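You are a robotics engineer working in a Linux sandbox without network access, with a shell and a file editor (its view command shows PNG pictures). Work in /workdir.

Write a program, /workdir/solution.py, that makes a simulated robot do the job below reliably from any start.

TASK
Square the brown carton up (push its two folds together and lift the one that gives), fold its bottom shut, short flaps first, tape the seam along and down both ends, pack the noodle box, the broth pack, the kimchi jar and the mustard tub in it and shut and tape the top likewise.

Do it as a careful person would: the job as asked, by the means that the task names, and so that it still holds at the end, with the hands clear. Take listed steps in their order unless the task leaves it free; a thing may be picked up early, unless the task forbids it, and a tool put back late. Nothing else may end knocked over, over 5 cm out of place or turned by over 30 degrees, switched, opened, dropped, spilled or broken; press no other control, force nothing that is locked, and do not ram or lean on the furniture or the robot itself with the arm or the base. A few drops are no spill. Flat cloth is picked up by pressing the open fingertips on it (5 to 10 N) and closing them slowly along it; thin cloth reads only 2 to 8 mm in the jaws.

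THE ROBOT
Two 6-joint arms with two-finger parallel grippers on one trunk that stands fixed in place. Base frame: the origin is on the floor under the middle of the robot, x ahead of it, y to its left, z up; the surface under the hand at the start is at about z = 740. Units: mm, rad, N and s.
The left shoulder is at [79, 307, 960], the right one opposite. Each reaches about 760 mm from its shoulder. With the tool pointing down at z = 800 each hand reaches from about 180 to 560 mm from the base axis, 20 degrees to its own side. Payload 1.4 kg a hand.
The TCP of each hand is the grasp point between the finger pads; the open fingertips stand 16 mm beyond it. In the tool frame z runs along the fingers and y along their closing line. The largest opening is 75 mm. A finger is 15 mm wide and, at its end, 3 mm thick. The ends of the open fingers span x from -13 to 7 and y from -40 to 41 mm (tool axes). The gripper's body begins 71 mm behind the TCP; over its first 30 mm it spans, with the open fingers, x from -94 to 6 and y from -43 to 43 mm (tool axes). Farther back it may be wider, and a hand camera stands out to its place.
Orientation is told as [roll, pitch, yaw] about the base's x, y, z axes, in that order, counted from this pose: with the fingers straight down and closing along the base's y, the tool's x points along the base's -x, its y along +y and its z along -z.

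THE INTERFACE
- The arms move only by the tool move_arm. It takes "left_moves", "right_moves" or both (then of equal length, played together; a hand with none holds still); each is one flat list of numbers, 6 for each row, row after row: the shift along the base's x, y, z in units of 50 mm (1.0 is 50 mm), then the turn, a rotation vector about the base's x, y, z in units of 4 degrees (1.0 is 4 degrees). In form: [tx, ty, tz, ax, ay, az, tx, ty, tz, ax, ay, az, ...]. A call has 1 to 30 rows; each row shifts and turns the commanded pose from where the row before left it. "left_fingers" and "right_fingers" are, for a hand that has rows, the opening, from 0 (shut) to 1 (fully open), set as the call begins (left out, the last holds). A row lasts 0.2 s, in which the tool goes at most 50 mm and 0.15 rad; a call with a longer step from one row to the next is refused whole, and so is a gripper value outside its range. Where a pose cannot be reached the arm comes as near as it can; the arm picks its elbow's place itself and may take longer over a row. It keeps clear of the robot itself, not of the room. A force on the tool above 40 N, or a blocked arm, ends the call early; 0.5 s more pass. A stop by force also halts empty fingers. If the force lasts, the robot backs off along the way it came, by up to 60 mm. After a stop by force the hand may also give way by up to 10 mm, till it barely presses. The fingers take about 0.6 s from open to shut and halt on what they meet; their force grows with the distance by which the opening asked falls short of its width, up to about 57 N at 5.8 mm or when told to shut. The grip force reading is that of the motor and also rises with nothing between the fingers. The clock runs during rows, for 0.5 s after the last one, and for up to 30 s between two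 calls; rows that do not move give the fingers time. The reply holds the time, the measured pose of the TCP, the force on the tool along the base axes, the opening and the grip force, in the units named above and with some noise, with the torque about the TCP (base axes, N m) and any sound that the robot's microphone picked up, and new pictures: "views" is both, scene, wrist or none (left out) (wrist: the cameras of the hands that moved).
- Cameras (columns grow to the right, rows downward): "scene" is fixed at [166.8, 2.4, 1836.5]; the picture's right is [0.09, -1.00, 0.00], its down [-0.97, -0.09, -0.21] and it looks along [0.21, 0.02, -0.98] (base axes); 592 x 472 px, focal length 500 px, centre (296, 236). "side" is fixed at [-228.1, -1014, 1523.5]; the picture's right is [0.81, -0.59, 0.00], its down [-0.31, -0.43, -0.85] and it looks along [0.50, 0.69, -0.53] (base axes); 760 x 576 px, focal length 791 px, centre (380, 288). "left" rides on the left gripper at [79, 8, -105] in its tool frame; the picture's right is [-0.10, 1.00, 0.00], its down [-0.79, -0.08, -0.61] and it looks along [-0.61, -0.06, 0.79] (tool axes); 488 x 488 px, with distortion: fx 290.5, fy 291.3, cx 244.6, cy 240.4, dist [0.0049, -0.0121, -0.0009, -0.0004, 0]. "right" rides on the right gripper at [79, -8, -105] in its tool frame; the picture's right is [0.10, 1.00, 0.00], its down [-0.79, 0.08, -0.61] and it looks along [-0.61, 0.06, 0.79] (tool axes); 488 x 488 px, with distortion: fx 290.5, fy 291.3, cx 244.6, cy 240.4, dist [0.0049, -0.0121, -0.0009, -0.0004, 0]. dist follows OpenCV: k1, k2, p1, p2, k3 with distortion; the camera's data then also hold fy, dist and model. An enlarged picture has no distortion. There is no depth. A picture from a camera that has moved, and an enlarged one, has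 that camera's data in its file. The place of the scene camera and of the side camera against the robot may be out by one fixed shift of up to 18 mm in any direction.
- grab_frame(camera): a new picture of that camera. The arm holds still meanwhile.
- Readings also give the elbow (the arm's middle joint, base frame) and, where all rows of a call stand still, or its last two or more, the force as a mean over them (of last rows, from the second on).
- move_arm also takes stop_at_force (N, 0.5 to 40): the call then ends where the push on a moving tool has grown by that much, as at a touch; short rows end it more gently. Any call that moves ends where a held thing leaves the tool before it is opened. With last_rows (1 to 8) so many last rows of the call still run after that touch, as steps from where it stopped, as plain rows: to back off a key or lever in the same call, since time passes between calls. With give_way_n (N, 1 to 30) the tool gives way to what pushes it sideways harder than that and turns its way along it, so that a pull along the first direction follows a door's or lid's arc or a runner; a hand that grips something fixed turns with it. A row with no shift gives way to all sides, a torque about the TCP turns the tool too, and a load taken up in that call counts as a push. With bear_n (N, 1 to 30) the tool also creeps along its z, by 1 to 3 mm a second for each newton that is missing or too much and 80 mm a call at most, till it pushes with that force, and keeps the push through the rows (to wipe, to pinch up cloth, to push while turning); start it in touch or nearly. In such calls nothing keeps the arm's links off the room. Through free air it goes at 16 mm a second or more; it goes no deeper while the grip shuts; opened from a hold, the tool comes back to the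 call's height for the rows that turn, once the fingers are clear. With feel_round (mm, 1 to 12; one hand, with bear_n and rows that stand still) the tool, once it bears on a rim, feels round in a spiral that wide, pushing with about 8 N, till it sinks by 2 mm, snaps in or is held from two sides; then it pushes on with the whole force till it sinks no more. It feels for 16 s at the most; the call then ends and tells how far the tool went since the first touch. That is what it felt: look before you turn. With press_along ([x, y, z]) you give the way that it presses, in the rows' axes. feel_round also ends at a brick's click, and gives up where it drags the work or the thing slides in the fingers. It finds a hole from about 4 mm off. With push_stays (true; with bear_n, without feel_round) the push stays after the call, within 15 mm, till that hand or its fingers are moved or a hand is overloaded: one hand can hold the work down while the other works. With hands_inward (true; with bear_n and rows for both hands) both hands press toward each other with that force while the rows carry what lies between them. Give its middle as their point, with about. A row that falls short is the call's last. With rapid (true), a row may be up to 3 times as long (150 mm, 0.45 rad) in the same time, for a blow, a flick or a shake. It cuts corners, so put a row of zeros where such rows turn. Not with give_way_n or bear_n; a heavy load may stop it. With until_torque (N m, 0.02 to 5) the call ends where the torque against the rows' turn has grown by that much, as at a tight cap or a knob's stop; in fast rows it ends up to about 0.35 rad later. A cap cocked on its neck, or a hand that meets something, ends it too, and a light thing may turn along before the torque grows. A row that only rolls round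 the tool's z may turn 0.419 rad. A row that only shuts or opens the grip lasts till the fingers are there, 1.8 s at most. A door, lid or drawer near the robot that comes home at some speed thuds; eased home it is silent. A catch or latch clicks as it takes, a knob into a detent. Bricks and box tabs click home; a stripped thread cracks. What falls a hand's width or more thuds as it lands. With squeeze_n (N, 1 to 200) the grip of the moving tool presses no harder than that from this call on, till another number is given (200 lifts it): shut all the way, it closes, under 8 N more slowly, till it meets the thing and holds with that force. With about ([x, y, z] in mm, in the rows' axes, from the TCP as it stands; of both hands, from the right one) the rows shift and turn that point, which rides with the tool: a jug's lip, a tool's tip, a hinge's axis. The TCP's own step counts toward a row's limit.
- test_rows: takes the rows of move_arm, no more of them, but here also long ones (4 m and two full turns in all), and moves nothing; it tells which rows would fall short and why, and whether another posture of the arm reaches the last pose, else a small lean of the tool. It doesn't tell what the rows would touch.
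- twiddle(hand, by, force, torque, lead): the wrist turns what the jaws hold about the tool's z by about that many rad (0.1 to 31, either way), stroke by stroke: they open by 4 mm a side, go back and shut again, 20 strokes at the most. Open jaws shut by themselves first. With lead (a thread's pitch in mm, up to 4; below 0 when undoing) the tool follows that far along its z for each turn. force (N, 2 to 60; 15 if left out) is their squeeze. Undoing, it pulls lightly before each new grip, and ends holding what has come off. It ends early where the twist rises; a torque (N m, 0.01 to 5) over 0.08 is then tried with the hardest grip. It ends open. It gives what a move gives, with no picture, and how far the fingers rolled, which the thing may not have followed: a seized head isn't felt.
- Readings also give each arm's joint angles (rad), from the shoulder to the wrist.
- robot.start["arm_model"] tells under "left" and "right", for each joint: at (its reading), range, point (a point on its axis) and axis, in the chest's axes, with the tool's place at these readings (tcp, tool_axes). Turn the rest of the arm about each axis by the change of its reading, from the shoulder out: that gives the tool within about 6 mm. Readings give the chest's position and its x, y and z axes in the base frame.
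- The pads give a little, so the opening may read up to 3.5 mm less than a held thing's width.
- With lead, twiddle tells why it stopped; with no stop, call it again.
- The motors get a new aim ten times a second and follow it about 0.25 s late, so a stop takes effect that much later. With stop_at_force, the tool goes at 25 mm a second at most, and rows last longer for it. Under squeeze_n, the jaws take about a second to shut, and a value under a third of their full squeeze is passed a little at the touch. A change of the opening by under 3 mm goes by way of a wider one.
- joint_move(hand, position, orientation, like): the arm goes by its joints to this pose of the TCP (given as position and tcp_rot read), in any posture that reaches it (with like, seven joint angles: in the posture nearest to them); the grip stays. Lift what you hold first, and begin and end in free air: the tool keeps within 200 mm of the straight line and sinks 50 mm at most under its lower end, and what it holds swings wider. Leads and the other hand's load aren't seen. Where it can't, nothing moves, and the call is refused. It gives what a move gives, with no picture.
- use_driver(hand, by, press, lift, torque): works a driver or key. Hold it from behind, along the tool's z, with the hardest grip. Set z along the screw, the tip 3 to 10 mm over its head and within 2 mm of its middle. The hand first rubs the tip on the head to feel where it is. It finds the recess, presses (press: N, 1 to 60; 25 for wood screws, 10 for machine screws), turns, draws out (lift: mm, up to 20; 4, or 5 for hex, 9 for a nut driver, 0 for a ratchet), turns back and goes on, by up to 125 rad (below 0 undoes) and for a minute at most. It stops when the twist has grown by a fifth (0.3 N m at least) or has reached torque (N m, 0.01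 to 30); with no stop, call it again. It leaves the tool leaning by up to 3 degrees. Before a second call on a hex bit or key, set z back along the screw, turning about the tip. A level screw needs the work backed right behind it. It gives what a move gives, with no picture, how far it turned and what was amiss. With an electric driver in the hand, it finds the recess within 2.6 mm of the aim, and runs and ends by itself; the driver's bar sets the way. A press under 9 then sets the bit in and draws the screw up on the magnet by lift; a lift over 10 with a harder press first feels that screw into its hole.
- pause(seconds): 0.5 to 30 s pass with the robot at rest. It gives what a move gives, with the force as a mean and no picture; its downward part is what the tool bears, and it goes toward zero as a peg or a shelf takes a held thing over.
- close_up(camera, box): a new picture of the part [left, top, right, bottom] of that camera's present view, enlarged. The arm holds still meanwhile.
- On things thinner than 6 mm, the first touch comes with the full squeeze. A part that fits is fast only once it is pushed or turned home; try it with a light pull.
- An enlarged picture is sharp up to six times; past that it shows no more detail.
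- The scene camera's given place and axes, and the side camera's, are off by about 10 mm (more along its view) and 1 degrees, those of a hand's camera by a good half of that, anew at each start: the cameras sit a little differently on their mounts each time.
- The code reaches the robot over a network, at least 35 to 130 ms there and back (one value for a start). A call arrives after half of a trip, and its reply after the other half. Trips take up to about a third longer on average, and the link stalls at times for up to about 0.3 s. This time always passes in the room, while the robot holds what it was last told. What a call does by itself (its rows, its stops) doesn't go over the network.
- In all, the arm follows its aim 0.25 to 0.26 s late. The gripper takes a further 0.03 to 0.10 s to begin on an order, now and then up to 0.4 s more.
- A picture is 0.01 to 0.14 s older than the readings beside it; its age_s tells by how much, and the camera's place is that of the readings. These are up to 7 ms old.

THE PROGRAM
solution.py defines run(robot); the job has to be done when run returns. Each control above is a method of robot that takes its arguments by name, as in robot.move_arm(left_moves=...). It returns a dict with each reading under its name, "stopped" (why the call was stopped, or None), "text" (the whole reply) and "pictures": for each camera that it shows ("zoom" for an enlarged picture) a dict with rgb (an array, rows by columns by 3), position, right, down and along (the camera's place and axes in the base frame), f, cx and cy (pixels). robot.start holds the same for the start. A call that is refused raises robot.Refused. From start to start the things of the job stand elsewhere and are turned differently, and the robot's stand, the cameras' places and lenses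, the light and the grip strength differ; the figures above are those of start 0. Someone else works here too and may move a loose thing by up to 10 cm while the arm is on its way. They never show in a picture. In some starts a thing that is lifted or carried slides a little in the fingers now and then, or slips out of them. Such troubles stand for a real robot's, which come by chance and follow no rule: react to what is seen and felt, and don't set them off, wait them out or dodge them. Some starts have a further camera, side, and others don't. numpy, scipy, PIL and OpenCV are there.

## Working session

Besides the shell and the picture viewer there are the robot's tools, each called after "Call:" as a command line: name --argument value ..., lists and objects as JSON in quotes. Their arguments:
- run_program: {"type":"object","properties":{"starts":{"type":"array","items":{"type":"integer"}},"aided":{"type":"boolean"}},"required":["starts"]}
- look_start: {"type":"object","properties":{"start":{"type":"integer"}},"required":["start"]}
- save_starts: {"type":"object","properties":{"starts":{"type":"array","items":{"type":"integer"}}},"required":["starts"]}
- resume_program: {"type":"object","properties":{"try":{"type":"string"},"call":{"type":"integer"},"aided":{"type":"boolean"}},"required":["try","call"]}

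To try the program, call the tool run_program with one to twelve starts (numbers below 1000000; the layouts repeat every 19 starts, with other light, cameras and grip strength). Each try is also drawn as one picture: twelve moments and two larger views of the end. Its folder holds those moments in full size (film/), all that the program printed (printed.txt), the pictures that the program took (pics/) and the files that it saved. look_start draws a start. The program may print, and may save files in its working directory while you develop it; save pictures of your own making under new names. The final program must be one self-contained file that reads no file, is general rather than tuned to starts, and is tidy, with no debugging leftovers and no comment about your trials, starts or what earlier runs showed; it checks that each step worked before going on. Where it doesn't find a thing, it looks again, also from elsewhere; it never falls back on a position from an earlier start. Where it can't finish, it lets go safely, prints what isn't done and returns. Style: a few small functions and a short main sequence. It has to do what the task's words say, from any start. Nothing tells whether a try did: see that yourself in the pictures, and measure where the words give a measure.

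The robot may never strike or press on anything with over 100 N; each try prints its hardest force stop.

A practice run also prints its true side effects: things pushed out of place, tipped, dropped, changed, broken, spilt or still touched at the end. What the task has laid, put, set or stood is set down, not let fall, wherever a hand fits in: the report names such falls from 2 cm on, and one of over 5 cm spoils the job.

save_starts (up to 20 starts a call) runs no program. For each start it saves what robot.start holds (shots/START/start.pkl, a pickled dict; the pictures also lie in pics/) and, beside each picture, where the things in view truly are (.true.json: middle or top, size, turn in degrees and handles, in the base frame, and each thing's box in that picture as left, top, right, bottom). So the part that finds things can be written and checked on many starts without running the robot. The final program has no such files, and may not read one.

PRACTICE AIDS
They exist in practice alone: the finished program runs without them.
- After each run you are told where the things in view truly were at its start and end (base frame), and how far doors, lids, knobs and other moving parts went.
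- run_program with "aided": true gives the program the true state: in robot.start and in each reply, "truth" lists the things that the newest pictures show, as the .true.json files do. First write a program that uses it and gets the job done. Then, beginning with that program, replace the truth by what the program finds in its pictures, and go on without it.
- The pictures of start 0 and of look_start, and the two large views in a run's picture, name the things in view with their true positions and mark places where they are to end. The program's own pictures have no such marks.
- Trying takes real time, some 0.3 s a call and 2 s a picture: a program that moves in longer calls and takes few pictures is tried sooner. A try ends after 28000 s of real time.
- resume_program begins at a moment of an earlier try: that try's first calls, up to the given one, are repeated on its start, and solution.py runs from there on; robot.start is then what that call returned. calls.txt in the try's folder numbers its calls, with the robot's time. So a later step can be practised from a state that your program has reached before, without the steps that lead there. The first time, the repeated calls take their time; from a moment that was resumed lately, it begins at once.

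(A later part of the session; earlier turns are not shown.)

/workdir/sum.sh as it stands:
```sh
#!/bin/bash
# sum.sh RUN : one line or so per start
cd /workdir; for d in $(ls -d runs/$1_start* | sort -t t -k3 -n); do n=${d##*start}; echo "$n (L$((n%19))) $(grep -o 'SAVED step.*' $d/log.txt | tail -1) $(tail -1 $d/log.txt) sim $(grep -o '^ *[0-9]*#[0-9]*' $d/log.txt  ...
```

```bash
cd /workdir && W=170 ./sum.sh 079; sed -n '/SAVED step 5/,$p' runs/079_start75/log.txt | grep -v "wrist\|find_carton\|bear " | cut -c1-190 | head -90
```

```text
63 (L6) SAVED step 15 real time 1433 sim 1074#505
64 (L7) SAVED step 15 real time 1495 sim 1136#537
     780#361 pack mustard tub FAILED Failed stopped in row 8 (right hand): the held thing left the tool; the commanded pose is now the measured one
66 (L9) SAVED step 15 real time 1712 sim 1237#552
      36#16 pick_up l broth pack (0.00,[ 0  0 45],R) 875 None FAILED Failed the broth pack is not where it was
     811#360 stow kimchi jar FAILED Failed stopped in row 4 (right hand): the held thing left the tool; the commanded pose is now the measured one
67 (L10) SAVED step 15 real time 1517 sim 1164#543
68 (L11) SAVED step 15 real time 1501 sim 1122#525
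     650#293 pick_up r broth pack (0.00,[ 0  0 45],R) 965.50 FAILED Failed the broth pack is not where it was
71 (L14) SAVED step 15 real time 1617 sim 1182#549
     185#78 fold_short_flaps 187.00 FAILED Failed stopped in row 3 (right hand): the force on the tool passed its limit at 45 N (the readings are from after the stop); th
     289#117 fold_long_flaps 187.00 FAILED Failed a long flap would not give
72 (L15) SAVED step 15 real time 1520 sim 1136#536
     274#112 fold_long_flaps 187.00 FAILED Failed a long flap would not give
     675#306 pick_up l broth pack (3.00,[ 0  0 39],R) 875 None FAILED Failed the broth pack is not where it was
73 (L16) SAVED step 15 real time 1750 sim 1263#601
      83#33 pick_up l broth pack (0.00,[ 0  0 45],R) 875 None FAILED Failed the broth pack is not where it was
     1039#468 down_last_end  FAILED Failed the tape tore
74 (L17) SAVED step 15 real time 1631 sim 1185#550
75 (L18) SAVED step 13 real time 3646 sim 2361#1272
     435#200 bear r [289 -71 905] R [ 1 -1  0] [180  36  69] 5 FAILED Failed the right hand did not meet the carton
     488#230 take  FAILED Failed stopped in row 7 (right hand): the held thing left the tool; the commanded pose is now the measured one
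     634#327 bear r [306 -55 905] R [ 1 -1  0] [175  37  67] 5 FAILED Failed the right hand did not meet the carton
     688#358 tape 187.00 6 FAILED Failed stopped in row 2 (right hand): the held thing left the tool; the commanded pose is now the measured one
     817#443 stick ((0,0,-13.00,50),(0,0,-24.67,50),(0,0,-36.33,50),(0,0,-48.00,50)) [-1 -0 -0] 6 2 FAILED Failed the tape gun ran off the carton
     1200#636 pick_up r broth pack (0.00,[ 0  0 45],R) 965.50 FAILED Failed the broth pack is not where it was
     1641#848 stick ((0,0,-13.00,50),(0,0,-24.67,50),(0,0,-36.33,50),(0,0,-48.00,50)) [-1 -0 -0] 6 2 FAILED Failed the tape gun ran off the carton
     1885#979 tape 115.50 9 FAILED Failed stopped in row 13 (right hand): the held thing left the tool; the commanded pose is now the measured one
     2025#1077 stick ((0,0,-13.00,50),(0,0,-24.67,50),(0,0,-36.33,50),(0,0,-48.00,50)) [-1 -0 -0] 6 2 FAILED Failed the tape gun ran off the carton
     2168#1157 stick ((-99,0,0,18.00),(-99,0,0,18.00),(-86,0,0,18.00),(-72,0,0,18.00)) [-0 -0 -1] 6.50 2 FAILED Failed the tape tore
     2192#1167 put_down  FAILED Failed stopped in row 1 (right hand): the held thing left the tool; the commanded pose is now the measured one
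     2322#1253 stick ((0,0,-13.00,50),(0,0,-24.67,50),(0,0,-36.33,50),(0,0,-48.00,50)) [-1 -0 -0] 6 2 FAILED Failed the tape gun ran off the carton
76 (L0) SAVED step 15 real time 1748 sim 1326#573
77 (L1) SAVED step 15 real time 1516 sim 1105#524
273#110 ======== SAVED step 5
289#116 swivel 187.00 F(395,-174,740|144) 6 -> None 
312#124 swivel 187.00 F(395,-174,740|140) 6 -> None 
330#134 seize ([25  0 27],R) -> None F(258,-534,740|12) w22.1
337#139 lay F(305,-562,740|40) -> None F(305,-562,740|40) w59.8
351#147 seize ([50  0 27],R) -> None F(295,-573,748|38) w21.8
353#148 take  -> None F(295,-573,748|38) w21.8
372#153 hold_both_flaps l F(386,-167,927|140) -> [ -0  -0 -22] 
376#156 gauge [-0 -0 -1] [ 0  0 14] -> None F(386,-167,927|140) roller[19  7  8] at[-79  42  15]
387#165 line_up  -> None F(382,-171,927|135) roller[19  7  8] at[ 44 128 -20]
397#173 stick ((0,0,-48,10),(0,0,-47.00,10),(0,0,-37.50,10),(0,0,-28.00,10)) [1 0 0] 6.50 2 -> None F(382,-171,927|135)
398#174 gauge [1 0 0] [-124   -0   -0] -> None F(382,-171,927|135) roller[19 12  7] at[-124   -0   -7]
405#179 stick ((-99,0,0,18.00),(-99,0,0,18.00),(-86,0,0,18.00),(-72,0,0,18.00)) [-0 -0 -1] 6.50 2 -> None F(382,-171,927|135)
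411#183 stick ((-57,0,0,18.00),(-43,0,0,18.00),(-29,0,0,18.29)) [-0 -0 -1] 6.50 1 -> None F(382,-171,927|135)
415#186 stick ((-15,0,0,22.41),(-1,0,0,26.53),(13,0,0,30.65)) [-0 -0 -1] 6.50 1 -> None F(382,-171,927|135)
418#189 stick ((27,0,0,34.76),(41,0,0,38.88),(55,0,0,43.00)) [-0 -0 -1] 6.50 1 -> None F(382,-171,927|135)
425#193 stick ((68,0,0,43.00),(82,0,0,43.00),(97,0,0,43.00)) [-0 -0 -1] 6.50 1 -> None F(382,-171,927|135)
426#194 gauge [-0 -0 -1] [ 0  0 14] -> None F(382,-171,927|135) roller[8 1 3] at[97 -3 13]
435#200 down_last_end  FAILED Failed the right hand did not meet the carton
446#204 tape 187.00 6 FAILED Failed the right hand did not meet the carton
465#213 put_down  -> None F(295,-573,748|38) w59.8
473#218 back_off  -> None 
486#229 seize ([50  0 27],R) -> None F(300,-575,748|38) w21.8
488#230 take  FAILED Failed stopped in row 7 (right hand): the held thing left the tool; the commanded pose is now the measured one
488#230 tape 187.00 6 FAILED Failed stopped in row 7 (right hand): the held thing left the tool; the commanded pose is now the measured one
498#236 back_off  -> None 
512#247 seize ([25  0 27],R) -> None F(310,-574,742|39) w21.8
519#252 lay F(305,-562,740|40) ([25  0 27],R) -> None F(305,-562,742|40) w59.8
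534#262 seize ([50  0 27],R) -> None F(293,-570,748|37) w22.1
536#263 take  -> None F(293,-570,748|37) w21.8
556#268 hold_both_flaps l F(386,-167,927|141) -> [ -0  -0 -22] 
560#271 gauge [-0 -0 -1] [ 0  0 14] -> None F(386,-167,927|141) roller[19  7  7] at[-79  41  14]
573#282 line_up  -> None F(389,-164,927|135) roller[19  7  7] at[ 44 128 -20]
583#290 stick ((0,0,-48,10),(0,0,-47.00,10),(0,0,-37.50,10),(0,0,-28.00,10)) [1 0 0] 6.50 2 -> None F(389,-164,927|135)
584#291 gauge [1 0 0] [-124   -0   -0] -> None F(389,-164,927|135) roller[18 17  7] at[-124    1   -8]
590#296 stick ((-99,0,0,18.00),(-99,0,0,18.00),(-86,0,0,18.00),(-72,0,0,18.00)) [-0 -0 -1] 6.50 2 -> None F(389,-164,927|135)
596#300 stick ((-57,0,0,18.00),(-43,0,0,18.00),(-29,0,0,18.29)) [-0 -0 -1] 6.50 1 -> None F(389,-164,927|135)
614#313 stick ((-15,0,0,22.41),(-1,0,0,26.53),(13,0,0,30.65)) [-0 -0 -1] 6.50 1 -> None F(395,-158,927|135)
617#316 stick ((27,0,0,34.76),(41,0,0,38.88),(55,0,0,43.00)) [-0 -0 -1] 6.50 1 -> None F(395,-158,927|135)
624#320 stick ((68,0,0,43.00),(82,0,0,43.00),(97,0,0,43.00)) [-0 -0 -1] 6.50 1 -> None F(395,-158,927|135)
625#321 gauge [-0 -0 -1] [ 0  0 14] -> None F(395,-158,927|135) roller[3 2 1] at[100  -9  13]
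634#327 down_last_end  FAILED Failed the right hand did not meet the carton
645#331 tape 187.00 6 FAILED Failed the right hand did not meet the carton
664#340 put_down  -> None F(293,-570,748|37) w60.0
672#345 back_off  -> None 
686#356 seize ([50  0 27],R) -> None F(290,-578,748|36) w22.1
688#357 take  -> None F(290,-578,748|36) w0.0
688#358 tape 187.00 6 FAILED Failed stopped in row 2 (right hand): the held thing left the tool; the commanded pose is now the measured one
698#364 back_off  -> None 
712#375 seize ([25  0 27],R) -> None F(325,-572,742|42) w22.1
719#380 lay F(305,-562,740|40) ([25  0 27],R) -> None F(305,-562,742|40) w59.8
734#390 seize ([50  0 27],R) -> None F(301,-576,748|39) w22.1
736#391 take  -> None F(301,-576,748|39) w21.8
756#396 hold_both_flaps l F(392,-170,927|140) -> [ -0  -0 -22] 
760#399 gauge [-0 -0 -1] [ 0  0 14] -> None F(392,-170,927|140) roller[19  7  7] at[-73  40  14]
771#408 line_up  -> None F(389,-173,927|134) roller[19  7  7] at[ 46 128 -20]
781#416 stick ((0,0,-48,10),(0,0,-47.00,10),(0,0,-37.50,10),(0,0,-28.00,10)) [1 0 0] 6.50 2 -> None F(389,-173,927|134)
782#417 gauge [1 0 0] [-124   -0   -0] -> None F(389,-173,927|134) roller[18 17  7] at[-124   -0   -5]
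789#422 stick ((-99,0,0,18.00),(-99,0,0,18.00),(-86,0,0,18.00),(-72,0,0,18.00)) [-0 -0 -1] 6.50 2 -> None F(389,-173,927|134)
795#426 stick ((-57,0,0,18.00),(-43,0,0,18.00),(-29,0,0,18.29)) [-0 -0 -1] 6.50 1 -> None F(389,-173,927|134)
798#429 stick ((-15,0,0,22.41),(-1,0,0,26.53),(13,0,0,30.65)) [-0 -0 -1] 6.50 1 -> None F(389,-173,927|134)
802#432 stick ((27,0,0,34.76),(41,0,0,38.88),(55,0,0,43.00)) [-0 -0 -1] 6.50 1 -> None F(389,-173,927|134)
809#436 stick ((68,0,0,43.00),(82,0,0,43.00),(97,0,0,43.00)) [-0 -0 -1] 6.50 1 -> None F(389,-173,927|134)
810#437 gauge [-0 -0 -1] [ 0  0 14] -> None F(389,-173,927|134) roller[3 2 1] at[97 -5 14]
817#443 stick ((0,0,-13.00,50),(0,0,-24.67,50),(0,0,-36.33,50),(0,0,-48.00,50)) [-1 -0 -0] 6 2 FAILED Failed the tape gun ran off the carton
817#443 down_last_end  FAILED Failed the tape gun ran off the carton
829#447 tape 187.00 6 FAILED Failed the tape gun ran off the carton
848#456 put_down  -> None F(301,-576,748|39) w59.8
856#461 back_off  -> None 
873#468 swivel 187.00 F(395,-174,740|141) 6 -> None 
893#480 seize ([50  0 27],R) -> None F(304,-580,748|39) w21.8
895#481 take  -> None F(304,-580,748|39) w21.8
914#486 hold_both_flaps l F(387,-169,927|142) -> [ -0  -0 -22] 
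918#489 gauge [-0 -0 -1] [ 0  0 14] -> None F(387,-169,927|142) roller[19  7  8] at[-70  41  14]
930#499 line_up  -> None F(388,-168,927|138) roller[19  7  8] at[ 49 126 -20]
940#507 stick ((0,0,-48,10),(0,0,-47.00,10),(0,0,-37.50,10),(0,0,-28.00,10)) [1 0 0] 6.50 2 -> None F(388,-168,927|138)
941#508 gauge [1 0 0] [-124   -0   -0] -> None F(388,-168,927|138) roller[17 18  7] at[-123    0   -7]
948#513 stick ((-99,0,0,18.00),(-99,0,0,18.00),(-86,0,0,18.00),(-72,0,0,18.00)) [-0 -0 -1] 6.50 2 -> None F(388,-168,927|138)
954#517 stick ((-57,0,0,18.00),(-43,0,0,18.00),(-29,0,0,18.29)) [-0 -0 -1] 6.50 1 -> None F(388,-168,927|138)
972#530 stick ((-15,0,0,22.41),(-1,0,0,26.53),(13,0,0,30.65)) [-0 -0 -1] 6.50 1 -> None F(394,-161,927|138)
975#533 stick ((27,0,0,34.76),(41,0,0,38.88),(55,0,0,43.00)) [-0 -0 -1] 6.50 1 -> None F(394,-161,927|138)
982#537 stick ((68,0,0,43.00),(82,0,0,43.00),(97,0,0,43.00)) [-0 -0 -1] 6.50 1 -> None F(394,-161,927|138)
983#538 gauge [-0 -0 -1] [ 0  0 14] -> None F(394,-161,927|138) roller[3 3 1] at[99 -8 14]
992#546 stick ((0,0,-13.00,50),(0,0,-24.67,50),(0,0,-36.33,50),(0,0,-48.00,50)) [-1 -0 -0] 6 2 -> None F(394,-161,927|138)
992#546 down_last_end  -> None F(394,-161,927|138) roller[3 3 1] at[146  -0 -49]
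1024#560 put_down  -> None F(304,-580,748|39) w59.8
1027#562 is_shut  -> True 
1027#562 tape 187.00 6 -> None 
1029#563 ======== SAVED step 6
1029#563 is_shut  -> True 
```

```bash
cd /workdir && cat mt.sh; RUN=079 W=215 ./mt.sh 75 372 437 | cut -c1-215
```

```text
#!/bin/bash
# mt.sh start t0 t1 : moves between two sim times, compact
cd /workdir; d=$(ls -d runs/*_start$1 | tail -1); [ -n "$RUN" ] && d=runs/${RUN}_start$1
awk -F'#' -v a=$2 -v b=$3 '$1>=a && $1<=b' $d/moves.txt | sed -E 's/w22//; s/ +/ /g; s/\[ /[/g; s/; the commanded.*one//; s/r tip\[[^]]*\] (F.*ROLLER)/\1/' | if [ -z "$ANG" ]; then sed -E 's/ [lrfb][WBT]=[0-9-]*//g'; else cat; fi | cut -c1-${W:-130}
372#153 hold_both_flaps l tip[360 -147 923] F[-2 0 22] w41 BOX[390 -174 871 139]
374#154 go F[0 -1 -2] ROLLER[-71 49 42] BOX[390 -174 871 139]
375#155 bear F[-0 1 7] ROLLER[-77 46 35] BOX[390 -174 871 139]
376#156 gauge F[-1 -0 -2] ROLLER[-79 42 37] 
378#157 go F[1 -1 -3] ROLLER[-70 150 31] 
379#158 go F[0 1 -5] ROLLER[-73 147 -20] 
380#159 bear F[-1 -2 -2] ROLLER[-66 119 -13] 
381#160 bear F[-2 -2 -4] ROLLER[-67 114 -18] BOX[391 -173 871 139]
382#161 go F[1 -0 -4] ROLLER[-70 139 -21] 
384#162 go F[0 -0 -4] ROLLER[52 135 -14] 
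385#163 bear F[0 -1 -5] ROLLER[54 108 -9] 
386#164 bear F[-0 -2 -3] ROLLER[54 103 -16] 
387#165 go F[0 1 -4] ROLLER[56 129 -20] 
390#166 go F[-2 0 -4] ROLLER[-164 -1 -48] BOX[390 -173 871 139]
392#167 bear F[3 -4 -4] ROLLER[-132 -3 -50] 
393#168 roll F[7 -5 -3] ROLLER[-125 -4 -47] heard: rip 
394#169 roll F[7 -5 -5] ROLLER[-125 -4 -46] 
395#170 roll F[5 -4 -6] ROLLER[-125 -2 -37] 
396#171 roll F[6 -5 -5] ROLLER[-124 -1 -28] heard: rip 
396#172 roll F[4 -4 -5] ROLLER[-124 -1 -18] 
397#173 roll F[5 -4 -5] ROLLER[-124 -0 -9] heard: rip 
398#174 gauge F[1 -1 -5] ROLLER[-128 -0 -7] 
401#175 go F[1 0 -0] ROLLER[-103 -6 22] 
402#176 roll F[1 -1 2] ROLLER[-99 2 20] heard: rip BOX[390 -174 871 139]
403#177 roll F[0 -1 4] ROLLER[-99 1 19] 
404#178 roll F[1 -1 3] ROLLER[-93 -1 19] 
405#179 roll F[1 -1 3] ROLLER[-75 -1 20] heard: rip 
408#180 change_hold l tip[443 -107 970] F[-3 1 -1] w41 
409#181 roll F[2 -0 2] ROLLER[-58 0 20] heard: rip 
410#182 roll F[-0 -0 0] ROLLER[-44 -0 20] heard: rip 
411#183 roll F[1 -1 2] ROLLER[-29 1 20] 
412#184 roll F[2 1 4] ROLLER[-10 1 19] heard: rip BOX[390 -175 871 139]
414#185 roll F[1 0 2] ROLLER[0 1 17] heard: rip 
415#186 roll F[2 0 2] ROLLER[13 1 15] BOX[390 -175 871 139]
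416#187 roll F[0 -1 2] ROLLER[28 3 10] heard: rip 
417#188 roll F[1 -0 2] ROLLER[39 2 6] 
418#189 roll F[-2 -1 2] ROLLER[56 0 2] heard: rip 
422#190 lay_strip l tip[432 -157 922] F[5 0 22] w40 BOX[390 -176 871 139]
423#191 roll F[-4 -0 4] ROLLER[63 3 -2] 
424#192 roll F[1 -1 0] ROLLER[81 -1 -3] heard: rip 
425#193 roll F[0 -2 0] ROLLER[97 -0 -4] BOX[390 -175 871 139]
426#194 gauge F[0 -2 -2] ROLLER[97 -3 -2] 
429#195 go F[-1 1 1] ROLLER[124 4 5] heard: rip 
430#196 bear F[-0 -0 2] ROLLER[103 7 4] heard: rip 
431#197 bear F[-0 2 2] ROLLER[71 7 5] heard: rip BOX[390 -176 871 139]
432#198 bear F[-3 2 3] ROLLER[38 9 8] 
434#199 bear F[-8 3 4] ROLLER[11 -2 10] 
435#200 bear F[-7 4 3] ROLLER[-15 -3 11] 
```

```bash
cd /workdir && for d in runs/079_start* runs/077_start*; do n=${d##*start}; echo "$n $(grep -E 'gauge' $d/log.txt | head -6 | sed -E 's/.*roller(\[[^]]*\]).*/\1/' | tr '\n' ' ')"; done; grep -h "seize (\[50" runs/079_start*/log.txt | cut -c1-80 | awk 'NR%2==1' | head -20
```

```text
63 [2 1 1] [  5 -15   2] [  4 -17   1] [1 0 0] [  4 -17   1] [  3 -18   1] 
64 [8 3 3] [8 4 3] [8 3 3] [5 2 2] [4 5 2] [2 2 1] 
66 [-7 -3 -3] [ -5 -13  -2] [ -4 -11  -1] [-12  -4  -5] [-10 -14  -4] [ -7 -12  -3] 
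67 [8 3 3] [ 8 -2  3] [ 9 -1  4] [4 1 2] [ 5 -1  2] [ 2 -3  1] 
68 [8 3 3] [ 7 11  3] [4 7 1] [5 2 2] [4 9 2] [0 5 0] 
71 [7 2 3] [6 7 2] [1 1 0] [5 2 2] [4 6 1] [-2  0 -1] 
72 [12  4  5] [ 9 17  4] [ 7 15  3] [9 3 4] [ 6 20  2] [ 3 16  1] 
73 [11  4  4] [10 10  4] [7 7 3] [9 3 3] [ 7 11  3] [3 6 1] 
74 [6 2 2] [  9 -13   3] [  9 -12   3] [3 1 1] [  5 -10   2] [  2 -13   1] 
75 [19  7  8] [19 12  7] [8 1 3] [19  7  7] [18 17  7] [3 2 1] 
76 [11  4  4] [ 8 21  3] [ 6 19  2] [9 3 3] [ 5 23  2] [ 1 19  1] 
77 [13  5  5] [14  1  6] [ 7 -6  3] [11  4  5] [12  1  5] [ 8 -4  3] 
53 [11  4  4] [ 9 18  3] [ 7 16  3] [9 3 4] [ 6 19  3] [ 3 15  1] 
54 [11  4  4] [10  4  4] [9 3 3] [8 3 3] [7 6 3] [5 4 2] 
55 [7 3 3] [ 9 -7  4] [  5 -12   2] [4 1 1] [ 5 -8  2] [  1 -12   0] 
56 [19  7  7] [18 12  7] [ 3 -3  1] 
58 [13  5  5] [15 -3  6] [ 9 -8  4] 
59 [1 1 1] [  3 -11   2] [  4 -10   2] [-7 -3 -3] [ -6 -10  -2] [ -6 -10  -2] 
60 [11  4  4] [ 9 16  4] [ 5 12  2] [10  3  4] [ 6 20  3] [-0 13 -0] 
61 [6 2 2] [5 3 2] [ 2 -1  1] [2 1 1] [ 3 -2  1] [ 4 -0  2] 
62 [8 3 3] [8 2 3] [ 6 -0  2] [5 2 2] [5 3 2] [2 1 1] 
65 [6 2 2] [ 4 11  2] [1 8 0] [4 1 2] [ 2 14  1] [-2  9 -1] 
69 [8 3 3] [ 7 10  3] [4 7 1] [5 2 2] [3 9 1] [-0  6  0] 
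70 [0 0 0] [ 1 -3  0] [-0 -3 -0] [-3 -1 -1] [-3 -2 -1] [-4 -4 -2] 
304#131 seize ([50  0 27],R) -> None F(486,-511,748|57) w21.8
324#139 seize ([50  0 27],R) -> None F(404,-617,747|40) w21.8
374#155 seize ([50  0 27],R) -> None F(390,-579,743|43) w21.9
347#147 seize ([50  0 27],R) -> None F(402,-590,746|44) w21.8
383#155 seize ([50  0 27],R) -> None F(337,-605,747|37) w21.8
403#169 seize ([50  0 27],R) -> None F(455,-553,747|50) w21.8
387#164 seize ([50  0 27],R) -> None F(309,-540,744|45) w21.9
415#167 seize ([50  0 27],R) -> None F(289,-582,744|38) w22.1
1090#497 seize ([50  0 27],R) -> None F(297,-591,744|39) w22.1
1040#458 seize ([50  0 27],R) -> None F(339,-551,747|44) w21.8
486#229 seize ([50  0 27],R) -> None F(300,-575,748|38) w21.8
686#356 seize ([50  0 27],R) -> None F(290,-578,748|36) w22.1
893#480 seize ([50  0 27],R) -> None F(304,-580,748|39) w21.8
1718#885 seize ([50  0 27],R) -> None F(314,-586,748|38) w22.1
1908#996 seize ([50  0 27],R) -> None F(437,-590,748|66) w21.8
2102#1115 seize ([50  0 27],R) -> None F(310,-570,748|41) w22.1
461#173 seize ([50  0 27],R) -> None F(386,-632,747|37) w21.7
364#155 seize ([50  0 27],R) -> None F(402,-555,748|50) w22.0
```

```bash
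cd /workdir && RUN=079 W=115 ./mt.sh 73 1012 1040 | cut -c1-115; echo; RUN=079 W=115 ./mt.sh 75 978 1000; echo;  RUN=079 W=115 ./mt.sh 75 805 818; for d in runs/079_start* runs/077_start*; do n=${d##*start}; echo "L$((n%19)) $n $(grep -E 'gauge|down_last_end  ->' $d/log.txt | head -8 | sed -E 's/.*down_last_end.*at(\[[^]]*\]).*/END\1 |/; s/.*roller\[ *(-?[0-9]+) +(-?[0-9]+).*/\1,\2/' | tr '\n' ' ')"; done | sort -V
```

```text
1012#448 roll F[-1 0 4] ROLLER[-100 -2 10] 
1013#449 roll F[1 -1 2] ROLLER[-94 -2 11] 
1014#450 roll F[0 -0 5] ROLLER[-78 1 11] heard: rip 
1018#451 change_hold l tip[445 -109 895] F[-3 3 0] w42 BOX[399 -168 797 142]
1018#452 roll F[1 0 2] ROLLER[-59 0 12] heard: rip 
1019#453 roll F[2 -1 3] ROLLER[-43 -0 12] 
1020#454 roll F[2 -0 2] ROLLER[-29 -1 12] 
1022#455 roll F[1 -0 3] ROLLER[-12 1 12] heard: rip 
1023#456 roll F[1 0 3] ROLLER[1 1 12] heard: rip 
1024#457 roll F[1 0 2] ROLLER[15 1 11] heard: rip 
1025#458 roll F[1 -0 3] ROLLER[29 0 10] 
1026#459 roll F[2 -1 3] ROLLER[44 1 9] heard: rip 
1028#460 roll F[0 1 3] ROLLER[56 1 7] heard: rip 
1031#461 lay_strip l tip[431 -165 852] F[1 -1 25] w41 BOX[444 -106 797 142]
1032#462 roll F[0 -2 3] ROLLER[64 1 6] 
1033#463 roll F[0 -2 2] ROLLER[79 1 5] heard: rip 
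1034#464 roll F[1 -0 2] ROLLER[96 0 5] heard: rip 
1035#465 gauge F[1 -1 -2] ROLLER[95 -1 7] 
1037#466 go F[-1 0 -3] ROLLER[142 -0 -13] 
1038#467 bear F[-3 1 -4] ROLLER[138 -5 -18] heard: snap, rip 
1039#468 roll F[-3 1 -5] ROLLER[138 1 -14] 

979#534 lay_strip l tip[440 -151 922] F[2 2 22] w41 heard: rip BOX[394 -185 871 141]
980#535 roll F[-0 -0 1] ROLLER[59 6 -8] heard: rip BOX[394 -185 871 141]
981#536 roll F[1 -1 2] ROLLER[80 -0 -9] 
982#537 roll F[0 -2 1] ROLLER[97 -3 -10] heard: rip 
983#538 gauge F[0 -1 -2] ROLLER[99 -8 -8] 
985#539 go F[-0 1 -4] ROLLER[147 -1 -12] heard: rip 
986#540 bear F[-5 4 -4] ROLLER[146 -11 -21] 
988#541 roll F[-3 3 -5] ROLLER[146 3 -15] heard: rip 
988#542 roll F[-6 5 -4] ROLLER[144 3 -13] 
989#543 roll F[-7 5 -2] ROLLER[145 -1 -22] 
990#544 roll F[-6 5 -2] ROLLER[145 -1 -35] 
991#545 roll F[-6 5 -3] ROLLER[145 -1 -48] 
992#546 roll F[-6 5 -3] ROLLER[146 -0 -49] 
993#547 roll F[-4 3 -5] ROLLER[147 -3 -46] 
994#548 roll F[-6 3 -3] ROLLER[148 -2 -45] heard: rip, snap 
997#549 go F[0 0 -5] ROLLER[147 1 68] 
998#550 relax l tip[438 -160 931] F[-2 1 4] w41 BOX[394 -185 871 141]
1000#551 tape l tip[438 -160 1000] F[-3 2 -1] w75 BOX[396 -184 871 140]

806#433 lay_strip l tip[441 -162 922] F[3 1 24] w40 heard: rip BOX[398 -185 871 139]
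807#434 roll F[0 -2 2] ROLLER[62 4 -8] heard: rip 
808#435 roll F[0 -1 1] ROLLER[77 0 -9] heard: rip 
809#436 roll F[1 -1 2] ROLLER[96 -1 -10] heard: rip BOX[398 -185 871 139]
810#437 gauge F[-0 -2 -1] ROLLER[97 -5 -8] 
812#438 go F[-3 3 4] ROLLER[142 -6 -2] heard: rip BOX[398 -184 871 139]
813#439 bear F[-11 8 13] ROLLER[140 -17 -2] BOX[403 -178 871 139]
814#440 roll F[-6 7 8] ROLLER[140 -6 -5] BOX[399 -183 871 139]
815#441 roll F[-7 8 5] ROLLER[134 2 -8] BOX[402 -188 871 139]
816#442 roll F[-9 8 9] ROLLER[116 5 -9] BOX[413 -202 871 140]
817#443 roll F[-16 11 15] ROLLER[95 2 -9] BOX[426 -216 871 141]
L0 76 11,4 8,21 6,19 END[123  -1 -48] | 9,3 5,23 1,19 END[130  -1 -48] | 
L1 58 13,5 15,-3 9,-8 END[138   0 -48] | 
L1 77 13,5 14,1 7,-6 END[137   0 -48] | 11,4 12,1 8,-4 END[150   1 -48] | 
L2 59 1,1 3,-11 4,-10 END[113  -2 -48] | -7,-3 -6,-10 -6,-10 END[116  -0 -49] | 
L3 60 11,4 9,16 5,12 END[127  -0 -48] | 10,3 6,20 -0,13 END[135   0 -47] | 
L4 61 6,2 5,3 2,-1 END[120   0 -49] | 2,1 3,-2 4,-0 END[128  -1 -48] | 
L5 62 8,3 8,2 6,-0 END[125  -1 -48] | 5,2 5,3 2,1 END[130   1 -49] | 
L6 63 2,1 5,-15 4,-17 END[121  -0 -48] | 1,0 4,-17 3,-18 END[125   0 -49] | 
L7 64 8,3 8,4 8,3 END[123  -1 -49] | 5,2 4,5 2,2 END[130   0 -49] | 
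L8 65 6,2 4,11 1,8 END[113  -1 -48] | 4,1 2,14 -2,9 END[121   0 -49] | 
L9 66 -7,-3 -5,-13 -4,-11 END[107  -0 -48] | -12,-4 -10,-14 -7,-12 END[111  -1 -49] | 
L10 67 8,3 8,-2 9,-1 END[129  -1 -48] | 4,1 5,-1 2,-3 END[131  -1 -48] | 
L11 68 8,3 7,11 4,7 END[124  -1 -48] | 5,2 4,9 0,5 END[130  -1 -48] | 
L12 69 8,3 7,10 4,7 END[118   0 -48] | 5,2 3,9 -0,6 END[129   0 -48] | 
L13 70 0,0 1,-3 -0,-3 END[111  -0 -48] | -3,-1 -3,-2 -4,-4 END[116  -0 -49] | 
L14 71 7,2 6,7 1,1 END[110  -1 -48] | 5,2 4,6 -2,0 END[124  -1 -48] | 
L15 53 11,4 9,18 7,16 END[124  -1 -48] | 9,3 6,19 3,15 END[133  -0 -48] | 
L15 72 12,4 9,17 7,15 END[128   0 -49] | 9,3 6,20 3,16 END[133  -0 -47] | 
L16 54 11,4 10,4 9,3 END[129  -0 -48] | 8,3 7,6 5,4 END[138  -0 -48] | 
L16 73 11,4 10,10 7,7 END[128  -1 -47] | 9,3 7,11 3,6 8,3 
L17 55 7,3 9,-7 5,-12 END[126   0 -48] | 4,1 5,-8 1,-12 END[129   0 -48] | 
L17 74 6,2 9,-13 9,-12 END[129  -1 -47] | 3,1 5,-10 2,-13 END[129  -1 -48] | 
L18 56 19,7 18,12 3,-3 END[149   0 -47] | 
L18 75 19,7 19,12 8,1 19,7 18,17 3,2 19,7 18,17 
```

```bash
cd /workdir && for s in 66 68 72 73 75; do grep -B4 "broth pack is not where" runs/079_start$s/log.txt | grep "wrist\|FAILED" | cut -c1-130; echo; done; sed -n '/SAVED step 3/,/SAVED step 5/p' runs/079_start71/log.txt | cut -c1-170;  sed -n '/SAVED step 4/,/SAVED step 5/p' runs/079_start72/log.txt | cut -c1-170; RUN=079 ANG=1 W=200 ./mt.sh 71 165 186
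```

```text
 34#14   wrist broth pa F(372,15,736|103) 1.04  true ([373.0, 21.0, 772.0], -75.0, 0)
 36#16   wrist broth pa None 0.00  true ([304.0, 84.0, 772.0], -76.0, 0)
 36#16 pick_up l broth pack (0.00,[ 0  0 45],R) 875 None FAILED Failed the broth pack is not where it was

649#291   wrist broth pa F(332,144,744|43) 1.05  true ([348.0, 124.0, 772.0], 43.0, 0)
650#293   wrist broth pa F(398,82,741|-135) 1.01  true ([396.0, 76.0, 772.0], 44.0, 0)
650#293 pick_up r broth pack (0.00,[ 0  0 45],R) 965.50 FAILED Failed the broth pack is not where it was
650#293 pack broth pack FAILED Failed the broth pack is not where it was

675#306   wrist broth pa F(526,206,738|113) 0.88  true ([524.0, 200.0, 772.0], -65.0, 0)
675#306 pick_up l broth pack (3.00,[ 0  0 39],R) 875 None FAILED Failed the broth pack is not where it was
675#306 pack broth pack FAILED Failed the broth pack is not where it was

 81#31   wrist broth pa F(343,27,738|48) 0.88  true ([334.0, 31.0, 772.0], 47.0, 0)
 83#33   wrist broth pa F(302,55,739|48) 1.06  true ([300.0, 54.0, 772.0], 48.0, 0)
 83#33 pick_up l broth pack (0.00,[ 0  0 45],R) 875 None FAILED Failed the broth pack is not where it was

1198#634   wrist broth pa F(199,71,739|-76) 1.04  true ([210.0, 42.0, 772.0], 109.0, 0)
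1200#636   wrist broth pa F(236,137,739|103) 0.99  true ([248.0, 117.0, 772.0], 106.0, 0)
1200#636 pick_up r broth pack (0.00,[ 0  0 45],R) 965.50 FAILED Failed the broth pack is not where it was
1200#636 pack broth pack FAILED Failed the broth pack is not where it was

165#73 ======== SAVED step 3
185#78 fold_short_flaps 187.00 FAILED Failed stopped in row 3 (right hand): the force on the tool passed its limit at 45 N (the readings are from after the stop); the com
202#88 back_off  -> None 
202#89 find_carton  -> F(386,-143,740|102) h262 misfit 6.1 rW=87 rB=45 fB=-8
233#96 find_carton (,,) -> F(386,-129,740|101) h262 misfit 4.1 rW=89 rB=95 fB=-7
233#96 fold_short_flaps 187.00 -> None 
234#97 ======== SAVED step 4
249#103 swivel 187.00 F(400,-170,740|88) 6 -> None 
253#105 find_carton  -> F(378,-162,740|85) h262 misfit 4.0 rW=87 rB=95 fB=-7
289#117 find_carton (,,) (,,) (,,) -> F(419,-225,740|74) h262 misfit 4.2 2.0 4.0 rW=88 rB=95 fB=-4 bB=-10
289#117 fold_long_flaps 187.00 FAILED Failed a long flap would not give
292#118 back_off  -> None 
292#119 find_carton  -> F(419,-225,740|74) h262 misfit 2.0 rW=88 rB=95 fB=-4 bB=-10
307#125 swivel 187.00 F(400,-170,740|92) 6 -> None 
311#127 find_carton  -> F(399,-162,740|89) h262 misfit 3.6 rW=87 rB=95 fB=-4
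347#139 find_carton (,,) (,,) (,,) -> F(381,-165,740|91) h236 misfit 1.6 2.3 2.1 rW=92 rB=95 fB=51
347#139 fold_long_flaps 187.00 -> None 
348#140 ======== SAVED step 5
240#100 ======== SAVED step 4
274#112 find_carton (,,) (,,) (,,) -> F(444,-192,740|81) h262 misfit 3.8 2.1 3.4 rW=87 rB=96
274#112 fold_long_flaps 187.00 FAILED Failed a long flap would not give
277#113 back_off  -> None 
277#114 find_carton  -> F(444,-192,740|81) h262 misfit 2.1 rW=87 rB=96
292#120 swivel 187.00 F(395,-164,740|92) 6 -> None 
296#122 find_carton  -> F(398,-156,740|92) h262 misfit 2.5 rW=87 rB=96
332#134 find_carton (,,) (,,) (,,) -> F(398,-154,740|90) h236 misfit 1.2 2.1 1.8 rW=91 rB=96 fB=51
332#134 fold_long_flaps 187.00 -> None 
334#135 ======== SAVED step 5
170#74 fold_short_flaps l tip[400 18 1019] F[0 -0 0] w49 | r tip[391 -333 1017] F[-0 1 -0] w49 BOX[402 -156 871 89] rW=77 lW=77
174#75 fold_short_flaps l tip[390 -91 946] F[0 14 33] w49 | r tip[393 -216 941] F[-1 -13 32] w49 BOX[387 -154 871 101] rW=75 lW=75 lB=58 rB=68 fB=-21 bB=-32
175#76 fold_short_flaps l tip[394 -88 956] F[1 6 14] w49 | r tip[392 -216 947] F[-2 -8 18] w49 stopped in row 1 (right hand): the force on the tool passed its limit at 47 N (the readings are from afte
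185#78 fold_short_flaps l tip[398 -85 954] F[0 4 12] w49 | r tip[391 -214 944] F[-0 -6 17] w49 stopped in row 3 (right hand): the force on the tool passed its limit at 45 N (the readings are from afte
```

```bash
cd /workdir && for d in runs/079_start* runs/077_start*; do n=${d##*start}; echo "L$((n%19)) $n $(sed -n '/square_up  ->/,/SAVED step 5/p' $d/log.txt | grep -E 'find_carton|SAVED' | sed -E 's/.*SAVED step (.*)/|\1|/; s/.*-> F\(([^)]*)\) h([0-9]+).*rW=([0-9]+).*/\3/; s/.*-> F\(.*/?/' | tr '\n' ' ')   maxF short: $(grep fold_short $d/moves.txt | head -4 | grep -o 'F\[[^]]*\]' | tr -d 'F[]' | awk '{if ($3>m) m=$3} END {print m}')"; done | sort -V;  RUN=079 ANG=1 W=200 ./mt.sh 71 120 170
```

```text
L0 76 92 |2| 84 |3| 87 |4| 90 |5|    maxF short: 6
L1 58 92 |2| 84 |3| ? |4| ? |5|    maxF short: 4
L1 77 92 |2| 82 |3| 87 |4| ? |5|    maxF short: 5
L2 59 92 |2| 86 |3| 88 |4| 87 |5|    maxF short: 4
L3 60 ? |2| 85 |3| ? |4| ? |5|    maxF short: 5
L4 61 92 |2| 83 |3| 87 |4| 91 |5|    maxF short: 5
L5 62 92 |2| 86 |3| 88 |4| 90 |5|    maxF short: 4
L6 63 ? |2| 84 |3| 87 |4| 88 |5|    maxF short: 5
L7 64 92 |2| 83 |3| 87 |4| 90 |5|    maxF short: 4
L8 65 ? |2| 82 |3| 88 |4| 92 |5|    maxF short: 6
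L9 66 92 |2| 80 |3| 87 |4| 88 |5|    maxF short: 5
L10 67 92 |2| 86 |3| 88 |4| 88 |5|    maxF short: 5
L11 68 92 |2| 85 |3| 87 |4| 90 |5|    maxF short: 5
L12 69 92 |2| 82 |3| 87 |4| 90 |5|    maxF short: 6
L13 70 92 |2| 84 |3| 87 |4| 88 |5|    maxF short: 6
L14 71 92 |2| 77 |3| 87 89 |4| 87 88 88 87 92 |5|    maxF short: 33
L15 53 92 |2| 85 |3| 87 |4| 91 |5|    maxF short: 4
L15 72 92 |2| 81 |3| 87 |4| 87 87 87 91 |5|    maxF short: 5
L16 54 92 |2| 85 |3| 87 |4| 88 |5|    maxF short: 4
L16 73 92 |2| 86 |3| 87 |4| 88 |5|    maxF short: 6
L17 55 ? |2| 85 |3| ? |4| ? |5|    maxF short: 5
L17 74 92 |2| 85 |3| 88 |4| 89 |5|    maxF short: 4
L18 56    maxF short: 6
L18 75 92 |2| 84 |3| 87 |4| 89 |5|    maxF short: 5
120#56 square_up r tip[398 -106 853] F[-3 -9 24] w0 BOX[414 -50 796 86] rW=135 lW=135
133#58 square_up r tip[395 -224 897] F[0 0 -0] w0 BOX[406 -110 819 87] rW=92 lW=92
134#59 shift r tip[395 -253 956] F[-0 0 -1] w0 BOX[406 -111 819 87] rW=92 lW=92
138#60 look l tip[180 536 1008] F[1 1 0] w4 | r tip[180 -535 1009] F[0 -1 1] w0 BOX[406 -114 742 86] rW=92
146#63 stand_up l tip[276 -34 924] F[-0 1 2] w75 BOX[406 -111 819 87] rW=92 lW=92
148#64 stand_up l tip[308 -80 899] F[-1 2 1] w75 BOX[410 -118 819 86] rW=88 lW=88
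149#65 stand_up l tip[338 -89 958] F[-0 -1 -0] w3 BOX[418 -118 830 87] rW=84 lW=84 bB=-37 fT=4
151#66 stand_up l tip[323 -137 1039] F[-1 2 -2] w3 BOX[320 -156 894 88] rW=84 lW=84 bB=-18
155#67 stand_up l tip[474 -141 978] F[-3 2 5] w3 BOX[404 -156 872 89] rW=77 lW=77 bB=6
156#68 grip l tip[472 -139 971] F[-2 2 -1] w38 BOX[402 -156 871 89] rW=77 lW=77
157#69 shift l tip[465 -89 1017] F[-0 -1 0] w38 
158#70 stand_up l tip[464 -89 1030] F[-1 1 -0] w38 
163#71 look l tip[180 535 1007] F[1 0 -0] w38 BOX[328 -138 871 89] rW=77
170#74 fold_short_flaps l tip[400 18 1019] F[0 -0 0] w49 | r tip[391 -333 1017] F[-0 1 -0] w49 BOX[402 -156 871 89] rW=77 lW=77
```

```bash
cd /workdir && for d in runs/079_start* runs/077_start*; do n=${d##*start}; echo "L$((n%19)) $n $(grep ' stand_up ' $d/moves.txt | head -5 | sed -E 's/.*(F\[[^]]*\]).*BOX\[ *([0-9]+) +(-?[0-9]+) +[0-9]+ +([0-9]+)\]( rW=([0-9]+))?.*/\1 y\3 a\4 \6;/; s/.*(F\[[^]]*\]) w.*/\1;/' | tr '\n' ' ' | tr -s ' ')"; done | sort -V
```

```text
L0 76 F[-0 -0 0] y-126 a88 92; F[-0 1 1]; F[-0 -0 -0] y-128 a89 ; F[-0 2 -2] y-160 a89 87; F[-4 3 6] y-162 a89 84; 
L1 58 F[1 0 1] y-110 a84 92; F[-0 0 0]; F[ 1 -0 -0] y-112 a90 92; F[-2 2 -2] y-156 a90 ; F[1 0 8] y-159 a91 84; 
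L1 77 F[0 1 1] y-106 a86 92; F[-1 -0 1]; F[-0 0 -0] y-109 a90 91; F[-2 2 -2] y-159 a90 89; F[-2 3 6] y-162 a90 83; 
L2 59 F[ 0 -0 2]; F[-1 1 0]; F[ 1 0 -0] y-154 a89 91; F[-1 2 -2] y-171 a89 ; F[ 0 -1 9] y-174 a90 86; 
L3 60 F[ 0 -0 0]; F[-1 2 0]; F[ 2 -1 -0] y-170 a91 ; F[-2 2 -2] y-169 a91 ; F[-3 3 3] y-164 a92 ; 
L4 61 F[-0 -1 1] y-141 a90 92; F[-0 1 1]; F[ 1 -1 0] y-142 a90 88; F[-1 1 -2] y-170 a91 88; F[0 0 9] y-174 a92 83; 
L5 62 F[ 0 -0 1] y-111 a86 92; F[-1 1 0]; F[-1 0 -1] y-108 a92 ; F[-2 2 -2] y-156 a94 89; F[-2 1 7] y-160 a94 86; 
L6 63 F[1 0 0] y-72 a89 92; F[-1 1 0]; F[-0 -0 -1] y-71 a90 89; F[-2 2 -2] y-137 a90 88; F[-2 2 8] y-140 a89 84; 
L7 64 F[ 0 -0 1]; F[-1 1 2]; F[ 0 -0 -1] y-150 a89 89; F[-1 2 -2] y-160 a89 89; F[-2 2 5] y-163 a90 83; 
L8 65 F[ 0 -1 -0]; F[-0 0 1]; F[ 1 -0 0] y-29 a92 92; F[-2 1 -2] y-78 a93 89; F[-0 0 0] y-82 a93 82; 
L9 66 F[-1 -0 1] y-115 a88 92; F[-0 0 1]; F[-0 0 0] y-115 a92 92; F[-2 1 -2] y-158 a92 ; F[-3 3 1] y-160 a92 80; 
L10 67 F[1 0 1]; F[-2 1 1]; F[ 0 0 -0] y-166 a90 92; F[-1 2 -3] y-172 a90 ; F[-3 1 6] y-175 a91 86; 
L11 68 F[-0 0 1]; F[-1 2 1]; F[ 0 0 -0] y-164 a91 91; F[-0 3 -2] y-167 a90 ; F[-4 2 4] y-170 a91 85; 
L12 69 F[0 0 1] y-126 a86 92; F[ 0 1 -0]; F[ 0 -0 -1] y-128 a89 ; F[-0 2 -2] y-147 a89 89; F[-2 2 4] y-150 a91 82; 
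L13 70 F[-0 -0 2] y-132 a86 92; F[-2 2 0]; F[ 0 0 -0] y-136 a88 89; F[-2 1 -2] y-174 a88 89; F[-4 2 5] y-176 a88 84; 
L14 71 F[-0 1 2] y-111 a87 92; F[-1 2 1] y-118 a86 88; F[-0 -1 -0] y-118 a87 84; F[-1 2 -2] y-156 a88 84; F[-3 2 5] y-156 a89 77; 
L15 53 F[-1 0 1]; F[-2 1 0]; F[ 1 -0 0] y-121 a91 92; F[-1 2 -2] y-156 a91 ; F[-3 2 7] y-160 a92 85; 
L15 72 F[-0 0 0] y-81 a88 92; F[-1 1 1]; F[-1 0 -1] y-78 a92 92; F[-1 1 -2] y-158 a92 88; F[-3 2 4] y-161 a92 81; 
L16 54 F[ 0 -0 1]; F[-0 2 0]; F[-1 -0 -2] y-161 a90 ; F[-1 2 -3] y-160 a89 ; F[-2 1 1] y-162 a89 85; 
L16 73 F[-0 1 1]; F[-0 1 -1]; F[ 1 -1 -0] y-149 a90 91; F[-1 1 -3] y-166 a90 ; F[-3 3 5] y-168 a89 86; 
L17 55 F[0 1 1]; F[-2 1 1]; F[ 0 0 -0] y-147 a90 ; F[ 0 -0 -1] y-181 a90 ; F[-0 -1 8] y-180 a90 ; 
L17 74 F[ 0 -1 0]; F[-1 0 1]; F[ 0 0 -1] y-119 a91 93; F[-2 2 -2] y-170 a91 ; F[-2 2 6] y-174 a90 85; 
L18 56 F[0 1 1]; F[-0 1 1]; F[ 0 0 -1] y-142 a90 95; F[-2 1 -3] y-165 a91 89; F[-2 0 8] y-166 a91 84; 
L18 75 F[-0 1 1]; F[-1 0 0]; F[-1 2 -1] y-155 a89 93; F[-1 3 -2] y-192 a90 ; F[-3 2 8] y-196 a91 84; 
```

```bash
cd /workdir && RUN=079 ANG=1 W=200 ./mt.sh 72 240 274 | sed 's/fold_long_flaps//'; echo;  RUN=079 ANG=1 W=200 ./mt.sh 72 296 320 | sed 's/fold_long_flaps//'; echo; RUN=079 ANG=1 W=200 ./mt.sh 71 253 280 | sed 's/fold_long_flaps//'; grep -A0 "find_carton" runs/079_start72/log.txt | sed -n 4,9p | cut -c1-120; grep -c "long flap" runs/07[3-9]_start*/log.txt | grep -v ":0"
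```

```text
245#101  l tip[487 20 999] F[-1 -0 -0] w0 | r tip[281 -157 1047] F[0 -1 -1] w75 BOX[394 -152 871 94] rW=87 lW=87 lB=100 rB=100 bB=-7
247#102 g r tip[287 -155 984] F[1 0 1] w75 | l tip[488 -104 945] F[-2 1 -0] w0 BOX[385 -200 871 84] rW=87 lW=87 lB=99 rB=99 bB=-7
251#103 g r tip[343 -156 906] F[0 -0 0] w75 | l tip[469 -105 943] F[0 -0 -0] w0 BOX[443 -200 871 81] rW=87 lW=87 lB=97 rB=98 bB=-7
257#105 g r tip[291 -154 1010] F[0 -0 1] w75 | l tip[488 -103 1005] F[-0 -1 0] w0 
258#106 g l tip[495 -133 984] F[-2 1 1] w0 | r tip[292 -153 910] F[-1 0 0] w75 
262#107 g l tip[421 -130 906] F[-1 0 0] w0 | r tip[309 -154 909] F[-1 -1 -1] w75 BOX[444 -200 871 80] rW=87 lW=87 lB=111 rB=96 bB=-7
268#109 g l tip[492 -135 1009] F[-3 1 -0] w0 | r tip[291 -154 1007] F[-1 1 -0] w75 BOX[444 -200 871 80] rW=87 lW=87 lB=92 rB=96 bB=-7
269#110  l tip[468 -35 1039] F[1 -1 0] w0 | r tip[307 -152 1070] F[-2 -0 -1] w75 
274#111 look l tip[180 533 1009] F[0 0 1] w0 | r tip[178 -534 1008] F[1 1 1] w75 BOX[368 -184 871 81] rW=87 rB=96

296#121 look l tip[178 532 1006] F[-1 -1 -0] w0 | r tip[181 -534 1008] F[1 -1 0] w0 BOX[322 -164 871 92] rW=87 rB=96
302#123  l tip[504 -1 1001] F[-2 0 -1] w0 | r tip[289 -162 1045] F[-0 -1 -1] w75 BOX[399 -164 871 92] rW=87 lW=87 lB=92 rB=96 bB=-7
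304#124 g r tip[294 -161 983] F[-0 0 1] w75 | l tip[497 -120 946] F[1 -1 0] w0 BOX[396 -164 871 93] rW=87 lW=87 lB=92 rB=96 bB=-5
307#125 g r tip[379 -156 937] F[0 -0 16] w75 | l tip[484 -120 945] F[3 -0 0] w0 BOX[398 -164 871 95] rW=87 lW=87 lB=92 rB=96
313#127 g r tip[300 -160 1006] F[-0 -1 1] w75 | l tip[497 -121 1010] F[1 -1 -0] w0 BOX[398 -162 871 95] rW=87 lW=87 lB=92 rB=96 fB=51
315#128 g l tip[502 -149 988] F[-2 1 0] w0 | r tip[296 -161 910] F[-0 0 1] w75 
319#129 g l tip[427 -150 924] F[-0 2 10] w0 | r tip[313 -159 907] F[1 -0 -0] w75 BOX[400 -162 871 91] rW=91 lW=91 lB=92 rB=96 fB=51

253#104 look l tip[181 536 1008] F[1 1 0] w0 | r tip[180 -534 1006] F[-1 -1 -0] w0 BOX[320 -154 871 87] rW=87 rB=95 fB=-7
259#106  l tip[500 -24 997] F[-2 -0 -1] w0 | r tip[267 -152 1047] F[2 1 0] w75 BOX[396 -162 871 87] rW=87 lW=87 lB=98 rB=95 fB=-7 bB=-10
261#107 g r tip[273 -154 984] F[0 -0 -1] w75 | l tip[477 -143 946] F[2 -1 2] w0 BOX[373 -217 872 75] rW=87 lW=87 lB=98 rB=95 fB=-7 bB=-10
265#108 g r tip[331 -165 908] F[-0 -0 -0] w75 | l tip[460 -141 944] F[2 -1 1] w0 BOX[425 -226 871 74] rW=87 lW=87 lB=98 rB=95 fB=-4 bB=-10
271#110 g r tip[279 -154 1007] F[-1 -0 -1] w75 | l tip[480 -142 1008] F[-2 -0 -1] w0 BOX[426 -226 871 74] rW=87 lW=87 lB=98 rB=95 fB=-4 bB=-10
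273#111 g l tip[481 -172 984] F[-2 1 0] w0 | r tip[278 -155 910] F[-1 1 0] w75 
276#112 g l tip[406 -160 923] F[0 2 14] w0 | r tip[298 -156 910] F[0 1 0] w75 BOX[428 -226 871 74] rW=88 lW=88 lB=114 rB=95 fB=-4 bB=-10 bT=4
--
115#51 find_carton  -> F(393,-112,740|88) h9 misfit 0.8 
--
181#80 find_carton (,,,) () -> F(401,-74,740|88) h157 misfit 1.6 15.0 rW=92
--
207#91 find_carton (,,,) (,,,) -> F(396,-153,740|92) h262 misfit 1.2 13.2 rW=81
runs/073_start47/log.txt:4
runs/077_start56/log.txt:1
runs/079_start71/log.txt:1
runs/079_start72/log.txt:1
```

```bash
cd /workdir && cat tools/boxcrop.py | head -20; ls runs/079_start71 | grep box | head -14 | tr '\n' ' '; grep find_carton runs/079_start71/log.txt | head -14 | cut -c1-100 | cat -n
```

```text
import cv2, numpy as np, glob, sys
# boxcrop.py RUN START s43 s46 ... : crops round the largest magenta outline
ims=[]
for n in sys.argv[3:]:
    st,n=n.split(':') if ':' in n else (sys.argv[2],n)
    im=cv2.imread(glob.glob('runs/%s_start%s/%s*.jpg'%(sys.argv[1],st,n))[0])
    m=((im[...,0]>170)&(im[...,2]>170)&(im[...,1]<110)).astype(np.uint8)
    k,l,s,c=cv2.connectedComponentsWithStats(cv2.dilate(m,np.ones((7,7))))
    i=1+np.argmax(s[1:,2]*s[1:,3]); x,y=int(s[i,0]+s[i,2]/2),int(s[i,1]+s[i,3]/2)
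    im=cv2.copyMakeBorder(im,130,130,130,130,0)
    ims.append(cv2.resize(im[y:y+260,x:x+260],None,fx=1.6,fy=1.6,interpolation=cv2.INTER_CUBIC))
while len(ims)%3: ims.append(ims[0]*0)
cv2.imwrite('view/a.png',np.vstack([np.hstack(ims[i:i+3]) for i in range(0,len(ims),3)]))
s05_box.jpg s06_box.jpg s07_box.jpg s08_box.jpg s09_box.jpg s10_box.jpg s11_box.jpg s12_box.jpg s13_box.jpg s14_box.jpg s15_box.jpg s16_box.jpg s23_box.jpg s24_box.jpg      1	 56#27 find_carton  -> F(425,-157,740|100) h9 misfit 0.8 
     2	 75#34 find_carton  -> F(399,-117,740|90) h9 misfit 0.8 
     3	138#61 find_carton (,,,) () -> F(398,-116,740|86) h157 misfit 0.9 11.2 rW=92
     4	163#72 find_carton (,,,) (,,,) -> F(396,-157,740|88) h262 misfit 2.1 8.8 rW=77
     5	202#89 find_carton  -> F(386,-143,740|102) h262 misfit 6.1 rW=87 rB=45 fB=-8
     6	233#96 find_carton (,,) -> F(386,-129,740|101) h262 misfit 4.1 rW=89 rB=95 fB=-7
     7	253#105 find_carton  -> F(378,-162,740|85) h262 misfit 4.0 rW=87 rB=95 fB=-7
     8	289#117 find_carton (,,) (,,) (,,) -> F(419,-225,740|74) h262 misfit 4.2 2.0 4.0 rW=88 rB=95 fB=-4 b
     9	292#119 find_carton  -> F(419,-225,740|74) h262 misfit 2.0 rW=88 rB=95 fB=-4 bB=-10
    10	311#127 find_carton  -> F(399,-162,740|89) h262 misfit 3.6 rW=87 rB=95 fB=-4
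    11	347#139 find_carton (,,) (,,) (,,) -> F(381,-165,740|91) h236 misfit 1.6 2.3 2.1 rW=92 rB=95 fB=51
    12	370#148 find_carton  -> F(402,-151,740|142) h236 misfit 1.5 rB=95 fB=51
    13	527#248 find_carton (,,,) -> F(412,-167,740|145) h190 misfit 2.2 lB=98 rB=95 fB=90
    14	551#257 find_carton  -> F(386,-162,740|88) h190 misfit 2.4 rW=88 rB=95 fB=90 bB=90
```

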